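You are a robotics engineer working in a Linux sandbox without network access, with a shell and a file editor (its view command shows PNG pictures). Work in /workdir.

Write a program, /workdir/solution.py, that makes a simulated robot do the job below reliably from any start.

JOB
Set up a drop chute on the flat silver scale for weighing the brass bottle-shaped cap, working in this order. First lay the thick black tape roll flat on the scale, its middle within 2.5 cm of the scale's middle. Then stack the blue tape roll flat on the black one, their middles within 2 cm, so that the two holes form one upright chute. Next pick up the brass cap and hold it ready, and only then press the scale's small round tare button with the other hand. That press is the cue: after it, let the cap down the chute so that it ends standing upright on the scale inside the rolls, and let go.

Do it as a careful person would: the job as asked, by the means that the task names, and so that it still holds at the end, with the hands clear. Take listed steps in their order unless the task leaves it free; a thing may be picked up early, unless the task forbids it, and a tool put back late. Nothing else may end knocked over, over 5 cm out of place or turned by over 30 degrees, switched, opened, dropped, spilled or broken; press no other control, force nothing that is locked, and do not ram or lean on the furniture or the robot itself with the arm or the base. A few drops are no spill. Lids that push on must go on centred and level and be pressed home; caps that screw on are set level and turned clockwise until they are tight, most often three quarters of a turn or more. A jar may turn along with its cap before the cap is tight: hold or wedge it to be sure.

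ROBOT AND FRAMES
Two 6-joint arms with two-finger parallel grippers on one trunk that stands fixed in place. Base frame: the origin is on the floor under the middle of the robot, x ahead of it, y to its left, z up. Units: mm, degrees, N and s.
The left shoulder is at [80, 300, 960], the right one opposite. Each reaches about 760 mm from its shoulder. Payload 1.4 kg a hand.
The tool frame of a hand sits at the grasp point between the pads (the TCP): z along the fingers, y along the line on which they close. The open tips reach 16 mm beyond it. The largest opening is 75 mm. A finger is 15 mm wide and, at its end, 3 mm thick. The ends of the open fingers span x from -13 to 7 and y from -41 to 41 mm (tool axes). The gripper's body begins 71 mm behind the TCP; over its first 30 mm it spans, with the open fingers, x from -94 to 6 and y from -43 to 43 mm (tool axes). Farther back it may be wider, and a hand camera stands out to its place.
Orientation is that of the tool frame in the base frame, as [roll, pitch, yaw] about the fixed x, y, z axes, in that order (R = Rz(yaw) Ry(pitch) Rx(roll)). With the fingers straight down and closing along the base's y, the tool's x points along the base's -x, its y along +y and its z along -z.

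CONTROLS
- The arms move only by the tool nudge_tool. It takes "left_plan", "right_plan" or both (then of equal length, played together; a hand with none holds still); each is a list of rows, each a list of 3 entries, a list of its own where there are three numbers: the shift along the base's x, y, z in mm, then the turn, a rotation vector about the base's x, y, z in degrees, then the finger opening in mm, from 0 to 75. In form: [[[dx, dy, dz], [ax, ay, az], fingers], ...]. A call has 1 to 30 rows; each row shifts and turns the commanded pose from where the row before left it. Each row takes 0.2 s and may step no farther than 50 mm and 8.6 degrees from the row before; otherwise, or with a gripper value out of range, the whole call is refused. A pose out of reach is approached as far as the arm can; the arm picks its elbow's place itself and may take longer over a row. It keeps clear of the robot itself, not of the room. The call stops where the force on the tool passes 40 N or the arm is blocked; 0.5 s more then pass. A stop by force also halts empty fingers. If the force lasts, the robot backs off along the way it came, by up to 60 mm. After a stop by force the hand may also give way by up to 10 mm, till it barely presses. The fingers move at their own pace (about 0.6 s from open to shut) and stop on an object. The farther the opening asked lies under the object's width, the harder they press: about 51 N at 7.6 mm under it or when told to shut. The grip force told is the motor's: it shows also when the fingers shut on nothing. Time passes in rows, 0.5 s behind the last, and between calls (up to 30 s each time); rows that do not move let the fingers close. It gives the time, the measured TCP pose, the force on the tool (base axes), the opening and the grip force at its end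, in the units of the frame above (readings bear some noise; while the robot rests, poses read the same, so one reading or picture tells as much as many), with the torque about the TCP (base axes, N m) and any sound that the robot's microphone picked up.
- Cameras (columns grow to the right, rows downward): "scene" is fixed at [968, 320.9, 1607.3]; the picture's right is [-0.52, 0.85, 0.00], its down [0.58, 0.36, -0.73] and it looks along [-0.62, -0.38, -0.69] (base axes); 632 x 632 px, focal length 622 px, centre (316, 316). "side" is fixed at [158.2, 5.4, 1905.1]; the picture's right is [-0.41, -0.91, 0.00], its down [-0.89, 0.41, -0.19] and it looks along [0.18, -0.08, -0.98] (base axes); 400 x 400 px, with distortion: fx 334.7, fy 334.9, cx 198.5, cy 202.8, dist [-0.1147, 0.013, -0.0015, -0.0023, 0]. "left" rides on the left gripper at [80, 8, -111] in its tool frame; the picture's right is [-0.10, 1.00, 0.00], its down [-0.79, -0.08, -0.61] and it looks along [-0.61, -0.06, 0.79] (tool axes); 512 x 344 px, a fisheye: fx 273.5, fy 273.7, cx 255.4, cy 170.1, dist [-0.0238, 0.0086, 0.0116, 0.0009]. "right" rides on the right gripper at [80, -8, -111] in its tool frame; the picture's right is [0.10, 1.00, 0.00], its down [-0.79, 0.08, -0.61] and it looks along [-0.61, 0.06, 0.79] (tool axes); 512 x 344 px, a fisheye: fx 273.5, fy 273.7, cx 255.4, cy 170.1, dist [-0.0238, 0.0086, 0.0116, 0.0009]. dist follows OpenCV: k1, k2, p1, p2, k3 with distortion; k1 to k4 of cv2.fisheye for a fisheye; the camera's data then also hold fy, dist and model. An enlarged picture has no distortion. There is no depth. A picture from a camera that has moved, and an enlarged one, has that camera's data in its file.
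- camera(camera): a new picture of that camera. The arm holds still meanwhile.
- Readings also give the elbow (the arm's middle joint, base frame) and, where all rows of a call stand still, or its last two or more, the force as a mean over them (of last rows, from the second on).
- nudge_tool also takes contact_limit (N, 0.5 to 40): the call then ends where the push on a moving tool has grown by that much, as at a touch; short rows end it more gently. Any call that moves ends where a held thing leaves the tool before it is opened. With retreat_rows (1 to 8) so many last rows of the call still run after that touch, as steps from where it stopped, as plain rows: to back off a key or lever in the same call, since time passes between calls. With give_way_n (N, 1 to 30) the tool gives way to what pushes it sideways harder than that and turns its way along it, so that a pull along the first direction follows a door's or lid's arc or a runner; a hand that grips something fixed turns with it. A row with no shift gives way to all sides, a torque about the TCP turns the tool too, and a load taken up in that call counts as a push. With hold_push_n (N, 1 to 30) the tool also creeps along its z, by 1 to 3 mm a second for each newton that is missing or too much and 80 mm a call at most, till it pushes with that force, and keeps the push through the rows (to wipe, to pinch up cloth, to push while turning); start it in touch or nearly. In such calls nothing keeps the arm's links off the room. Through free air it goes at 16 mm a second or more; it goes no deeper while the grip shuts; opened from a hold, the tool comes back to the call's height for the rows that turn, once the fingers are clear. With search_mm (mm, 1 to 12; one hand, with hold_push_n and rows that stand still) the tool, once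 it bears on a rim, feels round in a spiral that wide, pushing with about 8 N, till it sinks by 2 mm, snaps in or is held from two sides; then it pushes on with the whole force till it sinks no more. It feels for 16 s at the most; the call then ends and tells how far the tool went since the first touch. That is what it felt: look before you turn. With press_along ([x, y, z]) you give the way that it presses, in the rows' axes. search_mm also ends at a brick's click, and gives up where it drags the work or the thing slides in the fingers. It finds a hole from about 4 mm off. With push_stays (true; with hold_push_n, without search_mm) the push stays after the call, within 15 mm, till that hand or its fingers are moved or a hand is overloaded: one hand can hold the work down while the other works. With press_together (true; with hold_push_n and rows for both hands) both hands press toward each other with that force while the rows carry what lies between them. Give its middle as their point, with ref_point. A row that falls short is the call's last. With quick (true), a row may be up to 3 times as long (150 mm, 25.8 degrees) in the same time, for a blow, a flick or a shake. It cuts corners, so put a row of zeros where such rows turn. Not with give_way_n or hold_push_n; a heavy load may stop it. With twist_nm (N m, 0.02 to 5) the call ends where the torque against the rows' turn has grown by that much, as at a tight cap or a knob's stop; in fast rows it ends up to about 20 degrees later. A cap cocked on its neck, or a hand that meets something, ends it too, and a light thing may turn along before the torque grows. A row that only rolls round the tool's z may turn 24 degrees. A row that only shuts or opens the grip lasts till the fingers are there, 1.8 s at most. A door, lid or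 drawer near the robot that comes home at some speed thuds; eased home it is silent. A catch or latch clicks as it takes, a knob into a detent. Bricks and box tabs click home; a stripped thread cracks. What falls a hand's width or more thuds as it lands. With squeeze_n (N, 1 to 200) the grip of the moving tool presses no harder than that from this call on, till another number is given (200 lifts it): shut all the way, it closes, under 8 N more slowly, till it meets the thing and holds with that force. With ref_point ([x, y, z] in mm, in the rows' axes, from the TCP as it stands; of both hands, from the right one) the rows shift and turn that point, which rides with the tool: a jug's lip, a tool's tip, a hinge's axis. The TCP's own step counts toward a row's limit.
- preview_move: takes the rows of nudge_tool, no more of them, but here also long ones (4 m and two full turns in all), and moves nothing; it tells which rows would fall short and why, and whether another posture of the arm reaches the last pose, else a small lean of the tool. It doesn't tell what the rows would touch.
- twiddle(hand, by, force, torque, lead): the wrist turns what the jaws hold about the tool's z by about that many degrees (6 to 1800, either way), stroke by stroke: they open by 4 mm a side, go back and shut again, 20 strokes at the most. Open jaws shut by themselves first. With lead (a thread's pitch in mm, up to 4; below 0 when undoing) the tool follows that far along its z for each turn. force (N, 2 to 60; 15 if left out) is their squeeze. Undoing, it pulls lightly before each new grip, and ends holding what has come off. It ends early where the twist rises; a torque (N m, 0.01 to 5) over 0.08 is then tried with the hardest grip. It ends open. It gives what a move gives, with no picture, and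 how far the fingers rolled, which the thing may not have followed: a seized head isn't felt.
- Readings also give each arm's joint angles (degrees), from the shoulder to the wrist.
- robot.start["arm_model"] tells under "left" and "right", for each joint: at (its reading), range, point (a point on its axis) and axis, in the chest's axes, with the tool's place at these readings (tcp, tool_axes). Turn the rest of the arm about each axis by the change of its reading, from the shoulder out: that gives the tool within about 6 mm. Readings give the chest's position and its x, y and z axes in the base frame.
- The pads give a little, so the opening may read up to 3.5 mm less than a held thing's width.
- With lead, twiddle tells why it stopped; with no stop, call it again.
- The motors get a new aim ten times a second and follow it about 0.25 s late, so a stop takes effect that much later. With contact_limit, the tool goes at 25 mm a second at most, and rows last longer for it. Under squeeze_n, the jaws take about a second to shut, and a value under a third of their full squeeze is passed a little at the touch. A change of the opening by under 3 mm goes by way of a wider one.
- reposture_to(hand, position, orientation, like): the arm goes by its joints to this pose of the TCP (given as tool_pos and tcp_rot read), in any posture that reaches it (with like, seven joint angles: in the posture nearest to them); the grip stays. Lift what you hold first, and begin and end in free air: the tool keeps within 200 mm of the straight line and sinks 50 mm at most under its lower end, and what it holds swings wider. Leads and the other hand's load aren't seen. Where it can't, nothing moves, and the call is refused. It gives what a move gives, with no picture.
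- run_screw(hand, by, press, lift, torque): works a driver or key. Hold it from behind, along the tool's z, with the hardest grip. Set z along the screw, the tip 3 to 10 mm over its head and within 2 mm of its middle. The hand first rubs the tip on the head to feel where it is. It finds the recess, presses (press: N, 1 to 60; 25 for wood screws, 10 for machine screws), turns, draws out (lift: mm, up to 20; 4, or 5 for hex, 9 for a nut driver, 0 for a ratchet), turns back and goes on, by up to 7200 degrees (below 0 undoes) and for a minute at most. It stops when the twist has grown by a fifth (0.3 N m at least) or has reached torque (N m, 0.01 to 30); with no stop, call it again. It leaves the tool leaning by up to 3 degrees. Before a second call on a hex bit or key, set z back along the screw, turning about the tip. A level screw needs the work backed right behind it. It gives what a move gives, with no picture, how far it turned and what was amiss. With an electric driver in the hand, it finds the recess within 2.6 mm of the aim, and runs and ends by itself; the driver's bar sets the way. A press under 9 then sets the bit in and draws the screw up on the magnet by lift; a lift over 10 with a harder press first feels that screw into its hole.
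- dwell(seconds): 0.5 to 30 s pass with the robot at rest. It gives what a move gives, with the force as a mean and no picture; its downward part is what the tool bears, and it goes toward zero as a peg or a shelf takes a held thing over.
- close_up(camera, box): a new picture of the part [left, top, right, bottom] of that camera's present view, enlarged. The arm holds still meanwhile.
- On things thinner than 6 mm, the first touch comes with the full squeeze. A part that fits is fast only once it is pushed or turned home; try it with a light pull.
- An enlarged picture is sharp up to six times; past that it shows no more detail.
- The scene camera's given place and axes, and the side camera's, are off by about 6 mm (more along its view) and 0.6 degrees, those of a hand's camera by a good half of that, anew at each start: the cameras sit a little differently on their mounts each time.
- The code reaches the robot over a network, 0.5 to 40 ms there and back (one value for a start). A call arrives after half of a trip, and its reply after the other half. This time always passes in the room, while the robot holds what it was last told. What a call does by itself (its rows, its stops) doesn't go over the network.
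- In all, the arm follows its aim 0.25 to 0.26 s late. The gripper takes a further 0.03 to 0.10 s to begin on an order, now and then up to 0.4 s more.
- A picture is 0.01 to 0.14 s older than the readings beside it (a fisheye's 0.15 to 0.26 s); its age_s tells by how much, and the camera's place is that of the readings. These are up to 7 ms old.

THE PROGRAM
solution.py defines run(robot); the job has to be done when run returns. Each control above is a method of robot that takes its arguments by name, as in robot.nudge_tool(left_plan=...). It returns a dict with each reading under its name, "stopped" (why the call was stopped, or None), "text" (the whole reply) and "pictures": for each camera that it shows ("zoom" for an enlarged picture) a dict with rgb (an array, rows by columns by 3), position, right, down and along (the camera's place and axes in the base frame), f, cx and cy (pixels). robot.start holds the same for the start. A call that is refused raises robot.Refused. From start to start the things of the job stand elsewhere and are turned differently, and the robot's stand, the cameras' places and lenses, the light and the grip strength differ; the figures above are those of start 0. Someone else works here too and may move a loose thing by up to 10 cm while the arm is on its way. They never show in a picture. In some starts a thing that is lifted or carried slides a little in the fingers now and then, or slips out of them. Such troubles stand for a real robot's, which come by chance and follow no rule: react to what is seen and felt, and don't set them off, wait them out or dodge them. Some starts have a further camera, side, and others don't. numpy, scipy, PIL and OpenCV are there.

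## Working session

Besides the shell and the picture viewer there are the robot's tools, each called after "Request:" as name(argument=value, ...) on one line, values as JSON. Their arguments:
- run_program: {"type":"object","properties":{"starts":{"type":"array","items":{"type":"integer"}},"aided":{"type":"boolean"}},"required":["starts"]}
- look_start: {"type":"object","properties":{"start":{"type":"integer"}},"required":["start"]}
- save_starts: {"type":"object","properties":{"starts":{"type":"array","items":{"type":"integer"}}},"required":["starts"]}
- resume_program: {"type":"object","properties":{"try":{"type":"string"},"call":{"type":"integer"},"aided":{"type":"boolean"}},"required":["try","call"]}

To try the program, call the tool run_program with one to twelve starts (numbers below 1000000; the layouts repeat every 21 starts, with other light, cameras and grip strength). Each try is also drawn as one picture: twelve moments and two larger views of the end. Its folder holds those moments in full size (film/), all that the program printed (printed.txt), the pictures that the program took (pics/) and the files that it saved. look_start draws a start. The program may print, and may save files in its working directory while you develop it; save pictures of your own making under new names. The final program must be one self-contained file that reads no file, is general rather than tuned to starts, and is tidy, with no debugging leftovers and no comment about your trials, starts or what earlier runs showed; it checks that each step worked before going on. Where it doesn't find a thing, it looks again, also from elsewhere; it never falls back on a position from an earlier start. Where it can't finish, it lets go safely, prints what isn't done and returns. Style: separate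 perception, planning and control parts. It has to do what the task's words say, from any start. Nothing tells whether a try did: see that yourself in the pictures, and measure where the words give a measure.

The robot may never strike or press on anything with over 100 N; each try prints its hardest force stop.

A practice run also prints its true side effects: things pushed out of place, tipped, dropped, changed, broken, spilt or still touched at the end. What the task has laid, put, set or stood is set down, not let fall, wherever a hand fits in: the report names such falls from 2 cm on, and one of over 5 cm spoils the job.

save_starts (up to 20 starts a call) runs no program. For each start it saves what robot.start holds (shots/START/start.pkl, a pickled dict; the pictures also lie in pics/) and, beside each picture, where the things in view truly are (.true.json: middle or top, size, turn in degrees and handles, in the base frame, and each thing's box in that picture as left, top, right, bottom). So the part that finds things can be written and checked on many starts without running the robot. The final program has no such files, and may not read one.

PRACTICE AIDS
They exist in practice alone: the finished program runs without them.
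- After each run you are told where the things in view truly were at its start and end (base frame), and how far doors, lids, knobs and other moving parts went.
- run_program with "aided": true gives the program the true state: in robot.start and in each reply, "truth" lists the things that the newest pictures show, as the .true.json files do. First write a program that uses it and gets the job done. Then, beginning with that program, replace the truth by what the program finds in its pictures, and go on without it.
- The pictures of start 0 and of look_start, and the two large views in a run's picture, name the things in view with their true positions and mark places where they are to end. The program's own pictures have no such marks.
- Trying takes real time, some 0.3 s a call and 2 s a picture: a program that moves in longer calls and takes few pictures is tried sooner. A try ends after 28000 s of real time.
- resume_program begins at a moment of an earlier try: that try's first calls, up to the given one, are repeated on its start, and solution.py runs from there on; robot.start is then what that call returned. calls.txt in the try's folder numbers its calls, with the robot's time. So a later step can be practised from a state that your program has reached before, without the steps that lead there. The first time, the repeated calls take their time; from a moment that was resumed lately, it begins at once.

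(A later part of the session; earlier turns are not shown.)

Request:
run_program(starts=[0,1,2,3,5,6], aided=true)

```text
start 0: the program crashed; ended at 0 s after 0 calls; force stops 0; side effects: none; picture: runs/009_start0/film.png
truly, at the start (base frame, mm): duct tape middle [405.0, 224.0, 924.0], turned 127.0 degrees; parts scale middle [464.0, -65.0, 909.0], turned 155.0 degrees; masking tape middle [500.0, -328.0, 912.0], turned 108.0 degrees; brass master cap middle [636.0, 132.0, 939.0], turned -125.0 degrees; parts scale tare button middle [450.0, 36.0, 919.0], slid to -0.0 (shut 0.0, open 2.0); ring lift switch middle [360.0, 640.0, 987.0], turned to 0.0 degrees (shut 0.0, open 60.0); left start button middle [635.0, 205.0, 962.0], slid to -0.0 (shut 0.0, open 4.0); gauge plunger middle [395.0, -790.0, 1152.0], slid to -0.0 (shut 0.0, open 32.0); right start button middle [635.0, -305.0, 962.0], slid to -0.0 (shut 0.0, open 4.0); red light switch middle [360.0, 740.0, 987.0], turned to 60.0 degrees (shut 0.0, open 60.0)
truly, at the end (base frame, mm): duct tape middle [405.0, 224.0, 924.0], turned 127.0 degrees; parts scale middle [464.0, -65.0, 909.0], turned 155.0 degrees; masking tape middle [500.0, -328.0, 912.0], turned 108.0 degrees; brass master cap middle [636.0, 132.0, 939.0], turned -125.0 degrees; parts scale tare button middle [450.0, 36.0, 919.0], slid to -0.0 (shut 0.0, open 2.0); ring lift switch middle [360.0, 640.0, 987.0], turned to 0.0 degrees (shut 0.0, open 60.0); left start button middle [635.0, 205.0, 962.0], slid to -0.0 (shut 0.0, open 4.0); gauge plunger middle [395.0, -790.0, 1152.0], slid to -0.0 (shut 0.0, open 32.0); right start button middle [635.0, -305.0, 962.0], slid to -0.0 (shut 0.0, open 4.0);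 red light switch middle [360.0, 740.0, 987.0], turned to 60.0 degrees (shut 0.0, open 60.0)
truly, parts that move: parts scale tare button slides from 0 (shut) to 2 (open) mm: -0 at the start, -0 to -0 on the way, -0 at the end; ring lift switch turns from 0 (shut) to 60 (open) degrees: 0 at the start, 0 to 0 on the way, 0 at the end; left start button slides from 0 (shut) to 4 (open) mm: -0 at the start, -0 to -0 on the way, -0 at the end; gauge plunger slides from 0 (shut) to 32 (open) mm: -0 at the start, -0 to -0 on the way, -0 at the end; right start button slides from 0 (shut) to 4 (open) mm: -0 at the start, -0 to -0 on the way, -0 at the end; red light switch turns from 0 (shut) to 60 (open) degrees: 60 at the start, 60 to 60 on the way, 60 at the end
Traceback (most recent call last):
  File "solution.py", line 199, in <module>
    class Scale:
  File "solution.py", line 206, in Scale
    hull = box_points((-80, 80), (-105, 105), (0, 18), 30)
           ^^^^^^^^^^
NameError: name 'box_points' is not defined. Did you mean: 'ring_points'?

start 1: the program crashed; ended at 0 s after 0 calls; force stops 0; side effects: none; picture: runs/009_start1/film.png
truly, at the start (base frame, mm): duct tape middle [551.0, 209.0, 924.0], turned -71.0 degrees; parts scale middle [520.0, 29.0, 909.0], turned -90.0 degrees; masking tape middle [525.0, -161.0, 912.0], turned 85.0 degrees; brass master cap middle [672.0, 138.0, 939.0], turned -89.0 degrees; parts scale tare button middle [434.0, -26.0, 919.0], slid to -0.0 (shut 0.0, open 2.0); pocket tray middle [718.0, -260.0, 915.0], turned -93.0 degrees; left start button middle [685.0, 455.0, 962.0], slid to -0.0 (shut 0.0, open 4.0)
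truly, at the end (base frame, mm): duct tape middle [551.0, 209.0, 924.0], turned -71.0 degrees; parts scale middle [520.0, 29.0, 909.0], turned -90.0 degrees; masking tape middle [525.0, -161.0, 912.0], turned 85.0 degrees; brass master cap middle [672.0, 138.0, 939.0], turned -89.0 degrees; parts scale tare button middle [434.0, -26.0, 919.0], slid to -0.0 (shut 0.0, open 2.0); pocket tray middle [718.0, -260.0, 915.0], turned -93.0 degrees; left start button middle [685.0, 455.0, 962.0], slid to -0.0 (shut 0.0, open 4.0)
truly, parts that move: parts scale tare button slides from 0 (shut) to 2 (open) mm: -0 at the start, -0 to -0 on the way, -0 at the end; left start button slides from 0 (shut) to 4 (open) mm: -0 at the start, -0 to -0 on the way, -0 at the end
Traceback (most recent call last):
  File "solution.py", line 199, in <module>
    class Scale:
  File "solution.py", line 206, in Scale
    hull = box_points((-80, 80), (-105, 105), (0, 18), 30)
           ^^^^^^^^^^
NameError: name 'box_points' is not defined. Did you mean: 'ring_points'?

start 2: the program crashed; ended at 0 s after 0 calls; force stops 0; side effects: none; picture: runs/009_start2/film.png
truly, at the start (base frame, mm): duct tape middle [453.0, 164.0, 924.0], turned 94.0 degrees; parts scale middle [518.0, -100.0, 909.0], turned -82.0 degrees; masking tape middle [516.0, -300.0, 912.0], turned -94.0 degrees; brass master cap middle [655.0, 129.0, 939.0], turned -138.0 degrees; parts scale tare button middle [440.0, -166.0, 919.0], slid to -0.0 (shut 0.0, open 2.0); left start button middle [685.0, 255.0, 962.0], slid to -0.0 (shut 0.0, open 4.0); right start button middle [685.0, -255.0, 962.0], slid to -0.0 (shut 0.0, open 4.0); count button middle [290.0, 690.0, 984.0], slid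 to -0.0 (shut 0.0, open 4.0); ring lift switch middle [410.0, 690.0, 987.0], turned to 0.0 degrees (shut 0.0, open 60.0); pocket tray middle [718.0, -460.0, 915.0], turned -93.0 degrees
truly, at the end (base frame, mm): duct tape middle [453.0, 164.0, 924.0], turned 94.0 degrees; parts scale middle [518.0, -100.0, 909.0], turned -82.0 degrees; masking tape middle [516.0, -300.0, 912.0], turned -94.0 degrees; brass master cap middle [655.0, 129.0, 939.0], turned -138.0 degrees; parts scale tare button middle [440.0, -166.0, 919.0], slid to -0.0 (shut 0.0, open 2.0); left start button middle [685.0, 255.0, 962.0], slid to -0.0 (shut 0.0, open 4.0); right start button middle [685.0, -255.0, 962.0], slid to -0.0 (shut 0.0, open 4.0); count button middle [290.0, 690.0, 984.0], slid to -0.0 (shut 0.0, open 4.0); ring lift switch middle [410.0, 690.0, 987.0], turned to 0.0 degrees (shut 0.0, open 60.0); pocket tray middle [718.0, -460.0, 915.0], turned -93.0 degrees
truly, parts that move: parts scale tare button slides from 0 (shut) to 2 (open) mm: -0 at the start, -0 to -0 on the way, -0 at the end; left start button slides from 0 (shut) to 4 (open) mm: -0 at the start, -0 to -0 on the way, -0 at the end; right start button slides from 0 (shut) to 4 (open) mm: -0 at the start, -0 to -0 on the way, -0 at the end; count button slides from 0 (shut) to 4 (open) mm: -0 at the start, -0 to -0 on the way, -0 at the end; ring lift switch turns from 0 (shut) to 60 (open) degrees: 0 at the start, 0 to 0 on the way, 0 at the end
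Traceback (most recent call last):
  File "solution.py", line 199, in <module>
    class Scale:
  File "solution.py", line 206, in Scale
    hull = box_points((-80, 80), (-105, 105), (0, 18), 30)
           ^^^^^^^^^^
NameError: name 'box_points' is not defined. Did you mean: 'ring_points'?

start 3: the program crashed; ended at 0 s after 0 calls; force stops 0; side effects: none; picture: runs/009_start3/film.png
truly, at the start (base frame, mm): duct tape middle [522.0, 449.0, 924.0], turned 103.0 degrees; parts scale middle [487.0, 117.0, 909.0], turned 175.0 degrees; masking tape middle [473.0, -150.0, 912.0], turned 175.0 degrees; brass master cap middle [533.0, 298.0, 939.0], turned -80.0 degrees; parts scale tare button middle [440.0, 208.0, 919.0], slid to -0.0 (shut 0.0, open 2.0); count button middle [290.0, 690.0, 984.0], slid to -0.0 (shut 0.0, open 4.0); park button middle [290.0, 760.0, 984.0], slid to -0.0 (shut 0.0, open 4.0); ring lift switch middle [410.0, 690.0, 987.0], turned to 0.0 degrees (shut 0.0, open 60.0); red light switch middle [410.0, 790.0, 987.0], turned to 60.0 degrees (shut 0.0, open 60.0); right start button middle [685.0, -255.0, 962.0], slid to -0.0 (shut 0.0, open 4.0); pocket tray middle [718.0, -460.0, 915.0], turned -93.0 degrees; air pressure knob middle [410.0, 900.0, 986.0], turned to 180.0 degrees (shut 0.0, open 270.0)
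truly, at the end (base frame, mm): duct tape middle [522.0, 449.0, 924.0], turned 103.0 degrees; parts scale middle [487.0, 117.0, 909.0], turned 175.0 degrees; masking tape middle [473.0, -150.0, 912.0], turned 175.0 degrees; brass master cap middle [533.0, 298.0, 939.0], turned -80.0 degrees; parts scale tare button middle [440.0, 208.0, 919.0], slid to -0.0 (shut 0.0, open 2.0); count button middle [290.0, 690.0, 984.0], slid to -0.0 (shut 0.0, open 4.0); park button middle [290.0, 760.0, 984.0], slid to -0.0 (shut 0.0, open 4.0); ring lift switch middle [410.0, 690.0, 987.0], turned to 0.0 degrees (shut 0.0, open 60.0); red light switch middle [410.0, 790.0, 987.0], turned to 60.0 degrees (shut 0.0, open 60.0); right start button middle [685.0, -255.0, 962.0], slid to -0.0 (shut 0.0, open 4.0); pocket tray middle [718.0, -460.0, 915.0], turned -93.0 degrees; air pressure knob middle [410.0, 900.0, 986.0], turned to 180.0 degrees (shut 0.0, open 270.0)
truly, parts that move: parts scale tare button slides from 0 (shut) to 2 (open) mm: -0 at the start, -0 to -0 on the way, -0 at the end; count button slides from 0 (shut) to 4 (open) mm: -0 at the start, -0 to -0 on the way, -0 at the end; park button slides from 0 (shut) to 4 (open) mm: -0 at the start, -0 to -0 on the way, -0 at the end; ring lift switch turns from 0 (shut) to 60 (open) degrees: 0 at the start, 0 to 0 on the way, 0 at the end; red light switch turns from 0 (shut) to 60 (open) degrees: 60 at the start, 60 to 60 on the way, 60 at the end; right start button slides from 0 (shut) to 4 (open) mm: -0 at the start, -0 to -0 on the way, -0 at the end; air pressure knob turns from 0 (shut) to 270 (open) degrees: 180 at the start, 180 to 180 on the way, 180 at the end
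Traceback (most recent call last):
  File "solution.py", line 199, in <module>
    class Scale:
  File "solution.py", line 206, in Scale
    hull = box_points((-80, 80), (-105, 105), (0, 18), 30)
           ^^^^^^^^^^
NameError: name 'box_points' is not defined. Did you mean: 'ring_points'?

start 5: the program crashed; ended at 0 s after 0 calls; force stops 0; side effects: none; picture: runs/009_start5/film.png
truly, at the start (base frame, mm): duct tape middle [449.0, 191.0, 924.0], turned 155.0 degrees; parts scale middle [499.0, 12.0, 909.0], turned -88.0 degrees; masking tape middle [436.0, -211.0, 912.0], turned 71.0 degrees; brass master cap middle [695.0, 118.0, 939.0], turned -144.0 degrees; parts scale tare button middle [415.0, -46.0, 919.0], slid to -0.0 (shut 0.0, open 2.0); pocket tray middle [718.0, -260.0, 915.0], turned -93.0 degrees; left start button middle [685.0, 455.0, 962.0], slid to -0.0 (shut 0.0, open 4.0)
truly, at the end (base frame, mm): duct tape middle [449.0, 191.0, 924.0], turned 155.0 degrees; parts scale middle [499.0, 12.0, 909.0], turned -88.0 degrees; masking tape middle [436.0, -211.0, 912.0], turned 71.0 degrees; brass master cap middle [695.0, 118.0, 939.0], turned -144.0 degrees; parts scale tare button middle [415.0, -46.0, 919.0], slid to -0.0 (shut 0.0, open 2.0); pocket tray middle [718.0, -260.0, 915.0], turned -93.0 degrees; left start button middle [685.0, 455.0, 962.0], slid to -0.0 (shut 0.0, open 4.0)
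truly, parts that move: parts scale tare button slides from 0 (shut) to 2 (open) mm: -0 at the start, -0 to -0 on the way, -0 at the end; left start button slides from 0 (shut) to 4 (open) mm: -0 at the start, -0 to -0 on the way, -0 at the end
Traceback (most recent call last):
  File "solution.py", line 199, in <module>
    class Scale:
  File "solution.py", line 206, in Scale
    hull = box_points((-80, 80), (-105, 105), (0, 18), 30)
           ^^^^^^^^^^
NameError: name 'box_points' is not defined. Did you mean: 'ring_points'?

start 6: the program crashed; ended at 0 s after 0 calls; force stops 0; side effects: none; picture: runs/009_start6/film.png
truly, at the start (base frame, mm): duct tape middle [433.0, 470.0, 924.0], turned 135.0 degrees; parts scale middle [421.0, 186.0, 909.0], turned 12.0 degrees; masking tape middle [389.0, -147.0, 912.0], turned 158.0 degrees; brass master cap middle [594.0, 440.0, 939.0], turned -38.0 degrees; parts scale tare button middle [493.0, 113.0, 919.0], slid to -0.0 (shut 0.0, open 2.0); gauge plunger middle [395.0, -740.0, 1152.0], slid to -0.0 (shut 0.0, open 32.0); left start button middle [635.0, 255.0, 962.0], slid to -0.0 (shut 0.0, open 4.0); count button middle [240.0, 690.0, 984.0], slid to -0.0 (shut 0.0, open 4.0); ring lift switch middle [360.0, 690.0, 987.0], turned to 0.0 degrees (shut 0.0, open 60.0)
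truly, at the end (base frame, mm): duct tape middle [433.0, 470.0, 924.0], turned 135.0 degrees; parts scale middle [421.0, 186.0, 909.0], turned 12.0 degrees; masking tape middle [389.0, -147.0, 912.0], turned 158.0 degrees; brass master cap middle [594.0, 440.0, 939.0], turned -38.0 degrees; parts scale tare button middle [493.0, 113.0, 919.0], slid to -0.0 (shut 0.0, open 2.0); gauge plunger middle [395.0, -740.0, 1152.0], slid to -0.0 (shut 0.0, open 32.0); left start button middle [635.0, 255.0, 962.0], slid to -0.0 (shut 0.0, open 4.0); count button middle [240.0, 690.0, 984.0], slid to -0.0 (shut 0.0, open 4.0); ring lift switch middle [360.0, 690.0, 987.0], turned to 0.0 degrees (shut 0.0, open 60.0)
truly, parts that move: parts scale tare button slides from 0 (shut) to 2 (open) mm: -0 at the start, -0 to -0 on the way, -0 at the end; gauge plunger slides from 0 (shut) to 32 (open) mm: -0 at the start, -0 to -0 on the way, -0 at the end; left start button slides from 0 (shut) to 4 (open) mm: -0 at the start, -0 to -0 on the way, -0 at the end; count button slides from 0 (shut) to 4 (open) mm: -0 at the start, -0 to -0 on the way, -0 at the end; ring lift switch turns from 0 (shut) to 60 (open) degrees: 0 at the start, 0 to 0 on the way, 0 at the end
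Traceback (most recent call last):
  File "solution.py", line 199, in <module>
    class Scale:
  File "solution.py", line 206, in Scale
    hull = box_points((-80, 80), (-105, 105), (0, 18), 30)
           ^^^^^^^^^^
NameError: name 'box_points' is not defined. Did you mean: 'ring_points'?
```

```bash
cd /workdir && ls -la . src dev && cat dev/build.sh && cat src/a_geometry.py
```

```text
.:
total 112
drwxr-xr-x  8 agent agent  4096 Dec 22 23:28 .
drwxr-xr-x 22 root  root   4096 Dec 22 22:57 ..
drwxr-xr-x  2 agent agent  4096 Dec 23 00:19 dev
drwxr-xr-x  2 agent agent  4096 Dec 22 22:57 pics
drwxr-xr-x 16 agent agent  4096 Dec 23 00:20 runs
drwxr-xr-x 42 agent agent  4096 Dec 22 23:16 shots
-rw-r--r--  1 agent agent 79049 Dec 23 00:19 solution.py
drwxr-xr-x  2 agent agent  4096 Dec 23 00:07 src
drwxr-xr-x  3 agent agent  4096 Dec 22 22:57 start0

dev:
total 15384
drwxr-xr-x 2 agent agent    4096 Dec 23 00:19 .
drwxr-xr-x 8 agent agent    4096 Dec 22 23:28 ..
-rw-r--r-- 1 agent agent    3480 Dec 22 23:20 base.py
-rwxr-xr-x 1 agent agent     239 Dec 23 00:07 build.sh
-rw-r--r-- 1 agent agent   38402 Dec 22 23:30 cal.pkl
-rw-r--r-- 1 agent agent    2308 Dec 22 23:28 cal.py
-rw-r--r-- 1 agent agent    1290 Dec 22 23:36 cal2.py
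-rw-r--r-- 1 agent agent    1449 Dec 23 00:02 common.py
-rw-r--r-- 1 agent agent    1019 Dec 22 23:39 det.py
-rw-r--r-- 1 agent agent    1052 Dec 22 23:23 dim.py
-rw-r--r-- 1 agent agent    1625 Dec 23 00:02 ekf.py
-rw-r--r-- 1 agent agent     734 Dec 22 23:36 fing.py
-rw-r--r-- 1 agent agent    4834 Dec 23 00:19 hook.py
-rw-r--r-- 1 agent agent    2975 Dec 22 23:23 lib.py
-rw-r--r-- 1 agent agent 3060797 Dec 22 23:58 m0.png
-rw-r--r-- 1 agent agent 3363123 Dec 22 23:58 m12.png
-rw-r--r-- 1 agent agent 3183356 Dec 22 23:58 m18.png
-rw-r--r-- 1 agent agent 3252224 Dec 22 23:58 m6.png
-rw-r--r-- 1 agent agent     584 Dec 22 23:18 mont.py
-rw-r--r-- 1 agent agent    1436 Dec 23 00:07 plan.py
-rw-r--r-- 1 agent agent     941 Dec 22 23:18 reach.py
-rw-r--r-- 1 agent agent    1448 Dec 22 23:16 summ.py
-rw-r--r-- 1 agent agent    1436 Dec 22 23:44 tune.py
-rw-r--r-- 1 agent agent    1960 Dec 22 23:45 tune2.py
-rw-r--r-- 1 agent agent    1220 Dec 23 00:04 tune3.py
-rw-r--r-- 1 agent agent 2747357 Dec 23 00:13 v.png
-rw-r--r-- 1 agent agent     595 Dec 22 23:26 v1.py
-rw-r--r-- 1 agent agent     465 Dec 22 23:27 v2.py

src:
total 88
drwxr-xr-x 2 agent agent  4096 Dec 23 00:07 .
drwxr-xr-x 8 agent agent  4096 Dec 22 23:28 ..
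-rw-r--r-- 1 agent agent 19010 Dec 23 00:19 a_geometry.py
-rw-r--r-- 1 agent agent 12983 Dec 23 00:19 b_perception.py
-rw-r--r-- 1 agent agent 12270 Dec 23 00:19 c_world.py
-rw-r--r-- 1 agent agent 10723 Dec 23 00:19 d_planning.py
-rw-r--r-- 1 agent agent  7938 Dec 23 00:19 e_control.py
-rw-r--r-- 1 agent agent 11291 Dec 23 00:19 f_job.py
#!/bin/bash
cd /workdir; cat src/*.py > solution.py; [ "$1" = final ] || cat dev/hook.py >> solution.py; python -c "
import ast;ast.parse(open('/workdir/solution.py').read());exec(open('/workdir/solution.py').read())" && wc -l solution.py
"""Build a drop chute of two tape rolls on a scale, tare it, and lower the brass cap into it.

Units are mm and degrees, in the robot's base frame.  The parts, in order:
geometry (frames, shapes), perception (pictures to poses), planning (poses to
grasps and paths), control (paths to moves), and the job itself.
"""
import copy
import itertools

import cv2
import numpy as np
from scipy.spatial import cKDTree
from scipy.spatial.transform import Rotation

# =============================================================================
# Geometry
# =============================================================================

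BENCH_Z = 900.0
UP = np.array([0.0, 0.0, 1.0])


def unit(v):
    return v / (np.linalg.norm(v, axis=-1, keepdims=True) + 1e-12)


def turn(rotvec):
    """Rotation matrix of a rotation vector in degrees."""
    return cv2.Rodrigues(np.radians(np.asarray(rotvec, float)))[0]


def turn_between(start, end):
    """Rotation vector (degrees, base axes) that takes one attitude to another."""
    return Rotation.from_matrix(end @ start.T).as_rotvec(degrees=True)


def bearing(v):
    return np.degrees(np.arctan2(v[1], v[0]))


def heading(angle):
    a = np.radians(angle)
    return np.stack([np.cos(a), np.sin(a), 0.0 * a], -1)


class Pose:
    """A rigid placement: position p and attitude R."""

    def __init__(self, p, R=None):
        self.p = np.array(p, float)
        self.R = np.eye(3) if R is None else np.array(R, float)

    def __matmul__(self, other):
        return Pose(self.R @ other.p + self.p, self.R @ other.R)

    def inverse(self):
        return Pose(-self.R.T @ self.p, self.R.T)

    def to_world(self, points):
        return np.asarray(points, float) @ self.R.T + self.p

    def to_local(self, points):
        return (np.asarray(points, float) - self.p) @ self.R

    def moved(self, shift, rotvec=(0, 0, 0)):
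        """Shifted, and turned about its own origin, in base axes."""
        return Pose(self.p + shift, turn(rotvec) @ self.R)

    def offset_to(self, other):
        """The six numbers (shift, turn) for which self.moved(...) gives other."""
        return np.r_[other.p - self.p, turn_between(self.R, other.R)]

    @property
    def lean(self):
        """Angle between the own z axis and the vertical."""
        return np.degrees(np.arccos(np.clip(self.R[2, 2], -1, 1)))


def spread(level, upright, lean, spin):
    """Covariance of a pose's six numbers from its deviations in shift (mm) and turn (degrees)."""
    return np.diag(np.square([level, level, upright, lean, lean, spin], dtype=float))


def slab_distance(across, z, low, high):
    """Signed distance to an upright prism, from the signed distance to its footprint."""
    along = np.maximum(low - z, z - high)
    return (np.hypot(np.maximum(across, 0), np.maximum(along, 0))
            + np.minimum(np.maximum(across, along), 0))


def rectangle_distance(points, half, corner):
    d = np.abs(points[..., :2]) - np.asarray(half) + corner
    return np.linalg.norm(np.maximum(d, 0), axis=-1) + np.minimum(d.max(-1), 0) - corner


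# An edge probe is a row of nine numbers: a point of a visible edge, the edge's direction
# (the inner side lies to its left, seen from the camera), and the colour that the inner
# side has more of (zeros if any contrast will do).
ANY = (0.0, 0.0, 0.0)
RED = (1.0, 0.0, 0.0)
NOT_RED = (-1.0, 0.0, 0.0)
DARK = (-0.6, -0.6, -0.6)
BLUE = (-0.8, -0.2, 1.0)
YELLOW = (0.8, 0.4, -1.2)
GREEN = (-0.8, 1.2, -0.4)


def probes(points, directions, colour):
    return np.c_[points, unit(directions), np.tile(colour, (len(points), 1))]


def arc_probes(radius, z, colour, count, start=0.0, span=360.0, centre=(0.0, 0.0)):
    angles = start + span * (np.arange(count) + 0.5) / count
    return probes(radius * heading(angles) + [*centre, z], heading(angles + 90), colour)


def rim_probes(radius, z, outward, eye, colour, count):
    """The part of a round end face's rim that stands against the background; outward is +1 on top."""
    far = (eye[2] - z) * outward > 0
    rows = arc_probes(radius, z, colour, count, bearing(eye) + 180 * far - 72, 144)
    return rows * np.repeat([1, np.sign(eye[2] - z), 1], 3)


def line_probes(a, b, colour, count):
    a, b = np.asarray(a, float), np.asarray(b, float)
    steps = (np.arange(count)[:, None] + 0.5) / count
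    return probes(a + steps * (b - a), np.tile(b - a, (count, 1)), colour)


def rectangle_probes(centre, half, corner, colour, spacing):
    rows = []
    for k in range(4):
        out, along = heading(90.0 * k), heading(90.0 * k + 90)
        middle = np.asarray(centre) + out * half[k % 2]
        length = half[1 - k % 2] - max(corner, 1.5)
        rows.append(line_probes(middle - along * length, middle + along * length, colour,
                                int(2 * length / spacing)))
        if corner:
            hub = middle + along * length - out * corner
            rows.append(arc_probes(corner, centre[2], colour, 3, 90 * k, 90, hub[:2]))
    return np.vstack(rows)


def flank_probes(profile, eye, colour, spacing):
    """The two flanks of a solid of revolution, given as (radius, z) points going up."""
    rows = []
    for (r0, z0), (r1, z1) in zip(profile, profile[1:]):
        count = int(np.hypot(r1 - r0, z1 - z0) / spacing + 0.5)
        slope = (r1 - r0) / (z1 - z0 + 1e-6)
        grazing = (r0 + slope * (eye[2] - z0)) / np.hypot(*eye[:2])
        if count and abs(grazing) < 0.95:
            for side in (1, -1):
                out = heading(bearing(eye) + side * np.degrees(np.arccos(grazing)))
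                ends = [r0 * out + z0 * UP, r1 * out + z1 * UP][::side]
                rows.append(line_probes(*ends, colour, count))
    return np.vstack(rows) if rows else np.zeros((0, 9))


def ring_points(radius, z, count):
    return radius * heading(np.arange(count) * 360.0 / count) + z * UP


# Every shape has a name, a height and a size (the radius of a ball that holds it), a signed
# distance, its edge probes, and a patch of surface whose warmth, (red - blue) / (red + blue),
# must lie in a given range.  An eye is a camera's place in the shape's own frame.

class Roll:
    """A tape roll on a tan card core.  Its origin is the middle of its underside."""
    HOLE, CORE = 38.0, 41.0
    hides_itself = True

    def __init__(self, name, radius, height, colour, warmth):
        self.name, self.radius, self.height, self.colour = name, radius, height, colour
        self.size = np.hypot(radius, height / 2)
        self.warmth = warmth
        self.hull = np.vstack([ring_points(r, z, 32) for r, z in
                               [(radius, 0), (radius, height / 2), (radius, height), (48, 0), (self.HOLE, 0)]])

    def distance(self, points):
        r = np.hypot(points[..., 0], points[..., 1])
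        return slab_distance(np.maximum(r - self.radius, self.HOLE - r), points[..., 2], 0, self.height)

    def patch(self, eye):
        wall = arc_probes(self.radius, self.height / 2, ANY, 14, bearing(eye) - 65, 130)[:, :3]
        steep = eye[2] - self.height > 0.5 * np.hypot(*eye[:2])
        return np.vstack([wall, ring_points(49, self.height, 24)]) if steep else wall

    def edges(self, eye):
        top = self.height
        rows = [rim_probes(self.radius, top, 1, eye, self.colour, 20),
                rim_probes(self.radius, 0, -1, eye, self.colour, 18),
                flank_probes([(self.radius, 0), (self.radius, top)], eye, self.colour, top / 8)]
        if eye[2] - top > 0.13 * np.hypot(*eye[:2]):
            rows += [arc_probes(self.CORE, top, RED, 72), arc_probes(self.HOLE, top, NOT_RED, 48),
                     arc_probes(self.radius, top, ANY, 16, bearing(eye) - 70, 140)]
        return np.vstack(rows)


class Scale:
    """The flat scale.  Its display and tare button lie at the end towards its own -y."""
    name, height, size, hides_itself = "scale", 18.0, 135.0, False
    HALF, CORNER = (84.5, 109.5), 20.0
    DISPLAY, DISPLAY_HALF = np.array([0.0, -86.0, 18.0]), (30.0, 12.0)
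    BUTTON, BUTTON_RADIUS = np.array([56.0, -86.0, 21.0]), 9.0
    warmth = (-0.3, 0.4)
    hull = box_points((-80, 80), (-105, 105), (0, 18), 30)

    def patch(self, eye):
        return ring_points(78, self.height, 24)

    def distance(self, points):
        return slab_distance(rectangle_distance(points, self.HALF, self.CORNER), points[..., 2], 0, self.height)

    def outline(self, eye):
        return rectangle_probes((0, 0, self.height), self.HALF, self.CORNER, ANY, 9)

    def marks(self, eye):
        near, centre = bearing(eye - self.BUTTON), self.BUTTON[:2]
        return np.vstack([
            rectangle_probes(self.DISPLAY, self.DISPLAY_HALF, 0, ANY, 3.5),
            arc_probes(self.BUTTON_RADIUS, self.height + 0.3, DARK, 12, near - 90, 180, centre),
            arc_probes(self.BUTTON_RADIUS - 0.3, self.height + 2.0, DARK, 12, near + 90, 180, centre)])

    def edges(self, eye):
        return np.vstack([self.outline(eye), self.marks(eye)])


class Cap:
    """The brass bottle-shaped cap.  Its origin is the middle of its foot."""
    name, height, radius, size, hides_itself = "brass cap", 78.0, 18.3, 43.0, True
    NECK = 7.0
    PROFILE = [(18.4, 0), (18.4, 10), (18.0, 48), (17.2, 53), (14.8, 58), (10.2, 62), (9.8, 65),
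               (7.0, 65.1), (7.0, 78)]
    warmth = (0.25, 1.0)
    hull = np.vstack([ring_points(r, z, 16) for r, z in
                      [(9, 0), (18.4, 0), (18.4, 12), (18.3, 24), (18.2, 36), (18, 48), (14.8, 58), (7, 78)]])

    def distance(self, points):
        r, z = np.hypot(points[..., 0], points[..., 1]), points[..., 2]
        return np.min([slab_distance(r - 18.3, z, 0, 52), slab_distance(r - 14.8, z, 52, 58),
                       slab_distance(r - 10.0, z, 58, 65), slab_distance(r - self.NECK, z, 65, 78)], 0)

    def patch(self, eye):
        return np.outer(np.linspace(12, 75, 16), UP)

    def edges(self, eye):
        return np.vstack([flank_probes(self.PROFILE, eye, YELLOW, 2.5),
                          rim_probes(18.4, 0, -1, eye, YELLOW, 14),
                          rim_probes(self.NECK, self.height, 1, eye, YELLOW, 10)])


class StartButton:
    """A yellow box with a green mushroom button: never to be touched."""
    name, height, size, hides_itself = "start button", 75.0, 62.0, True
    HALF, BOX_TOP, KNOB, KNOB_Z = 34.7, 44.0, 27.0, 60.5
    warmth = (0.25, 1.0)
    hull = box_points((-HALF, HALF), (-HALF, HALF), (0, BOX_TOP), 35)

    def patch(self, eye):
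        return arc_probes(34, 20, ANY, 14, bearing(eye) - 60, 120)[:, :3]

    def distance(self, points):
        r, z = np.hypot(points[..., 0], points[..., 1]), points[..., 2]
        return np.min([slab_distance(rectangle_distance(points, (self.HALF,) * 2, 1), z, 0, self.BOX_TOP),
                       slab_distance(r - self.KNOB, z, self.KNOB_Z - 4, self.KNOB_Z + 2),
                       slab_distance(r - 0.6 * self.KNOB, z, self.BOX_TOP, self.height - 1)], 0)

    def edges(self, eye):
        rows = [arc_probes(self.KNOB, self.KNOB_Z - 2, GREEN, 16, bearing(eye) - 100, 200)]
        facing = [eye @ heading(90.0 * k) > self.HALF for k in range(4)]
        for k in range(4):
            out, along = heading(90.0 * k) * self.HALF, heading(90.0 * k + 90) * self.HALF
            level = (0 if facing[k] else self.BOX_TOP) * UP
            rows.append(line_probes(out - along + level, out + along + level, YELLOW, 10))
            if facing[k] != facing[(k + 1) % 4]:
                ends = [out + along, out + along + self.BOX_TOP * UP]
                rows.append(line_probes(*(ends if facing[k] else ends[::-1]), YELLOW, 8))
        return np.vstack(rows)


BLACK_ROLL = Roll("black roll", 57.5, 48.0, ANY, (-0.25, 0.25))
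BLUE_ROLL = Roll("blue roll", 56.0, 25.0, BLUE, (-1.0, -0.25))
SCALE, CAP, START_BUTTON = Scale(), Cap(), StartButton()


class Thing:
    """A shape at a pose."""

    def __init__(self, shape, pose):
        self.shape, self.pose = shape, pose

    def moved(self, shift, rotvec=(0, 0, 0)):
        return Thing(self.shape, self.pose.moved(shift, rotvec))

    def distance(self, points):
        return self.shape.distance(self.pose.to_local(points))

    @property
    def hull(self):
        return self.pose.to_world(self.shape.hull)

    @property
    def middle(self):
        return self.pose.to_world(UP * self.shape.height / 2)

    @property
    def top(self):
        return self.pose.to_world(UP * self.shape.height)


def box_points(xs, ys, zs, spacing):
    """Points on the faces of a box with the given extents."""
    axes = [np.linspace(a, b, int(np.ceil(abs(b - a) / spacing)) + 1) for a, b in (xs, ys, zs)]
    grid = np.stack(np.meshgrid(*axes), -1).reshape(-1, 3)
    return grid[((grid == grid.min(0)) | (grid == grid.max(0))).any(1)]


class Hand:
    """The gripper at one opening, in its tool frame.

    A finger is a wedge: flat on the camera's side (x = FACE), flaring out behind.  Whenever
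    the hand leans forward, the corner TIP is the fingers' lowest point.
    """
    name, height, size, hides_itself = "fingers", 0.0, 70.0, False
    warmth = (-1.0, 1.0)
    FACE, PARTS = 6.5, 7
    TIP = np.array([FACE, 0.0, 15.5])
    # Cross sections of a finger: z, x of its back edge, and y of its two sides beyond half the opening.
    SECTIONS = np.array([(-71, -94, 2.5, 24), (-57, -92, 2.5, 24), (-48, -64, 2.0, 22.5), (-36, -46, 1.5, 17.5),
                         (-20, -32, 0.2, 10.6), (-11, -24.5, -0.2, 7), (4, -12, -0.7, 4.4), (15.5, -4.5, -0.1, 2.2)])
    BODY = box_points((-94, 6), (-43, 43), (-101, -71), 15)
    WRIST = box_points((-74, -14), (-30, 30), (-200, -101), 25)
    CAMERA = np.vstack([box_points((-14, 76), (-9, 9), (-127, -116), 18),
                        box_points((-11, 11), (-19, 19), (-11, 11), 13) @ turn([0, 37.6, 0]) + [87, 0, -121]])

    def __init__(self, opening):
        self.opening = opening

    def finger(self, side, zs):
        """The four corners of a finger's cross sections: pad front, pad back, outer back, outer front."""
        zs = np.asarray(zs, float)
        back, pad, outer = (np.interp(zs, self.SECTIONS[:, 0], self.SECTIONS[:, k]) for k in (1, 2, 3))
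        front, pad, outer = np.full_like(zs, self.FACE), *(side * (self.opening / 2 + y) for y in (pad, outer))
        return np.stack([np.c_[x, y, zs] for x, y in [(front, pad), (back, pad), (back, outer), (front, outer)]])

    def patch(self, eye):
        return self.finger(1, [-30, -20])[3]

    def finger_points(self):
        zs = np.r_[np.linspace(15.5, -30, 14), np.linspace(-36, -71, 6)]
        return np.vstack([self.finger(side, zs).reshape(-1, 3) for side in (1, -1)])

    def convex_parts(self):
        fingers = [self.finger(side, np.linspace(a, b, 4)).reshape(-1, 3) for side in (1, -1)
                   for a, b in [(15.5, -11), (-11, -45), (-45, -71)]]
        return fingers + [self.BODY, self.WRIST]

    def edges(self, eye):
        """The fingers' outline as the hand's own camera sees it."""
        rows = []
        for side in (1, -1):
            pad_front, pad_back, _, outer = self.finger(side, [-46, -36, -20, -11, 4, 15.5])
            lines = [(outer[k], outer[k + 1], count) for k, count in enumerate([5, 8, 5, 8, 6])]
            lines.append((outer[5], pad_front[5], 6))
            if self.opening > 40:
                lines += [(pad_back[k + 1], pad_back[k], count) for k, count in [(2, 5), (3, 8), (4, 6)]]
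            rows += [line_probes(*(a, b)[::side], DARK, count) for a, b, count in lines]
        return np.vstack(rows)


def axis_turns(axis, angles):
    """Rotation matrices about one axis for an array of angles."""
    k = np.cross(np.eye(3), axis)
    a = np.radians(angles)[..., None, None]
    return np.eye(3) + np.sin(a) * k + (1 - np.cos(a)) * (k @ k)


class Chain:
    """Kinematics of one arm as its readings tell it.  All methods take stacks of postures."""
    JOINTS = [0, 1, 3, 4, 5, 6]
    STIFFNESS = np.array([110.0, 110.0, 110.0, 14.0, 14.0, 14.0])       # N m per radian
    GIRTH = box_points((-32, 32), (-32, 32), (-32, 32), 64)

    def __init__(self, model, chest):
        self.at, self.limits = (np.array(model[key])[self.JOINTS] for key in ("at", "range"))
        self.points = chest.to_world(np.array(model["point"])[self.JOINTS])
        self.axes = unit(np.array(model["axis"])[self.JOINTS]) @ chest.R.T
        self.tool = chest @ Pose(model["tcp"], Rotation.from_matrix(np.transpose(model["tool_axes"])).as_matrix())
        self.shoulder = self.points[0]

    def forward(self, q):
        """Tool positions and attitudes, and the joints' points and axes."""
        R, shift = np.broadcast_to(np.eye(3), q.shape[:-1] + (3, 3)), np.zeros(q.shape[:-1] + (3,))
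        points, axes = [], []
        for k, (point, axis) in enumerate(zip(self.points, self.axes)):
            points.append(R @ point + shift)
            axes.append(R @ axis)
            R = R @ axis_turns(axis, q[..., k] - self.at[k])
            shift = points[-1] - R @ point
        return R @ self.tool.p + shift, R @ self.tool.R, np.stack(points, -2), np.stack(axes, -2)

    def pose(self, q):
        return Pose(*self.forward(q)[:2])

    def inverse(self, p, R):
        """Elbow-up postures for a stack of tool poses, and whether each pose was reached."""
        q = np.tile([0.0, 25.0, 75.0, 55.0, 90.0, 0.0], (len(p), 1))
        q[:, 0] = bearing((p - 150 * R[:, :, 2] - self.shoulder).T) * self.axes[0, 2]
        for _ in range(14):
            now, attitude, points, axes = self.forward(q)
            twist = 0.5 * np.cross(attitude, R, axis=1).sum(2)
            miss = np.c_[p - now, 200 * twist]
            slope = np.concatenate([np.cross(axes, now[:, None] - points), 200 * axes], 2)
            step = np.degrees(np.linalg.solve(slope @ slope.transpose(0, 2, 1) + 30 * np.eye(6),
                                              slope @ miss[:, :, None])[:, :, 0])
            q += step * np.minimum(1, 25 / (np.abs(step).max(1, keepdims=True) + 1e-9))
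            q[:, 2] = np.maximum(q[:, 2], 4.0)
        return q, (np.linalg.norm(miss, axis=1) < 0.5) & (np.einsum("kij,kij->k", attitude, R) > 2.9)

    def yielding(self, q, point):
        """How far the soft joints' aim must lie beyond the hand to press a point straight down by 1 N."""
        _, _, points, axes = self.forward(q)
        torques = np.cross(axes, point - points) @ -UP / 1000
        return self.pose(q).offset_to(self.pose(q + np.degrees(torques / self.STIFFNESS)))

    def slack(self, q):
        """Degrees to the nearest joint limit; an almost straight elbow counts as a limit."""
        slack = np.minimum(q - self.limits[:, 0], self.limits[:, 1] - q).min(-1)
        return np.minimum(slack, (q[..., 2] - 12) / 2)


def attitude(azimuth, tilt):
    """Tool attitude with level fingers that lean by tilt from straight down towards azimuth."""
    return (axis_turns(UP, np.asarray(azimuth, float)) @ axis_turns(np.array([0, -1.0, 0]), np.asarray(tilt, float))
            @ np.diag([-1.0, 1.0, -1.0]))
```

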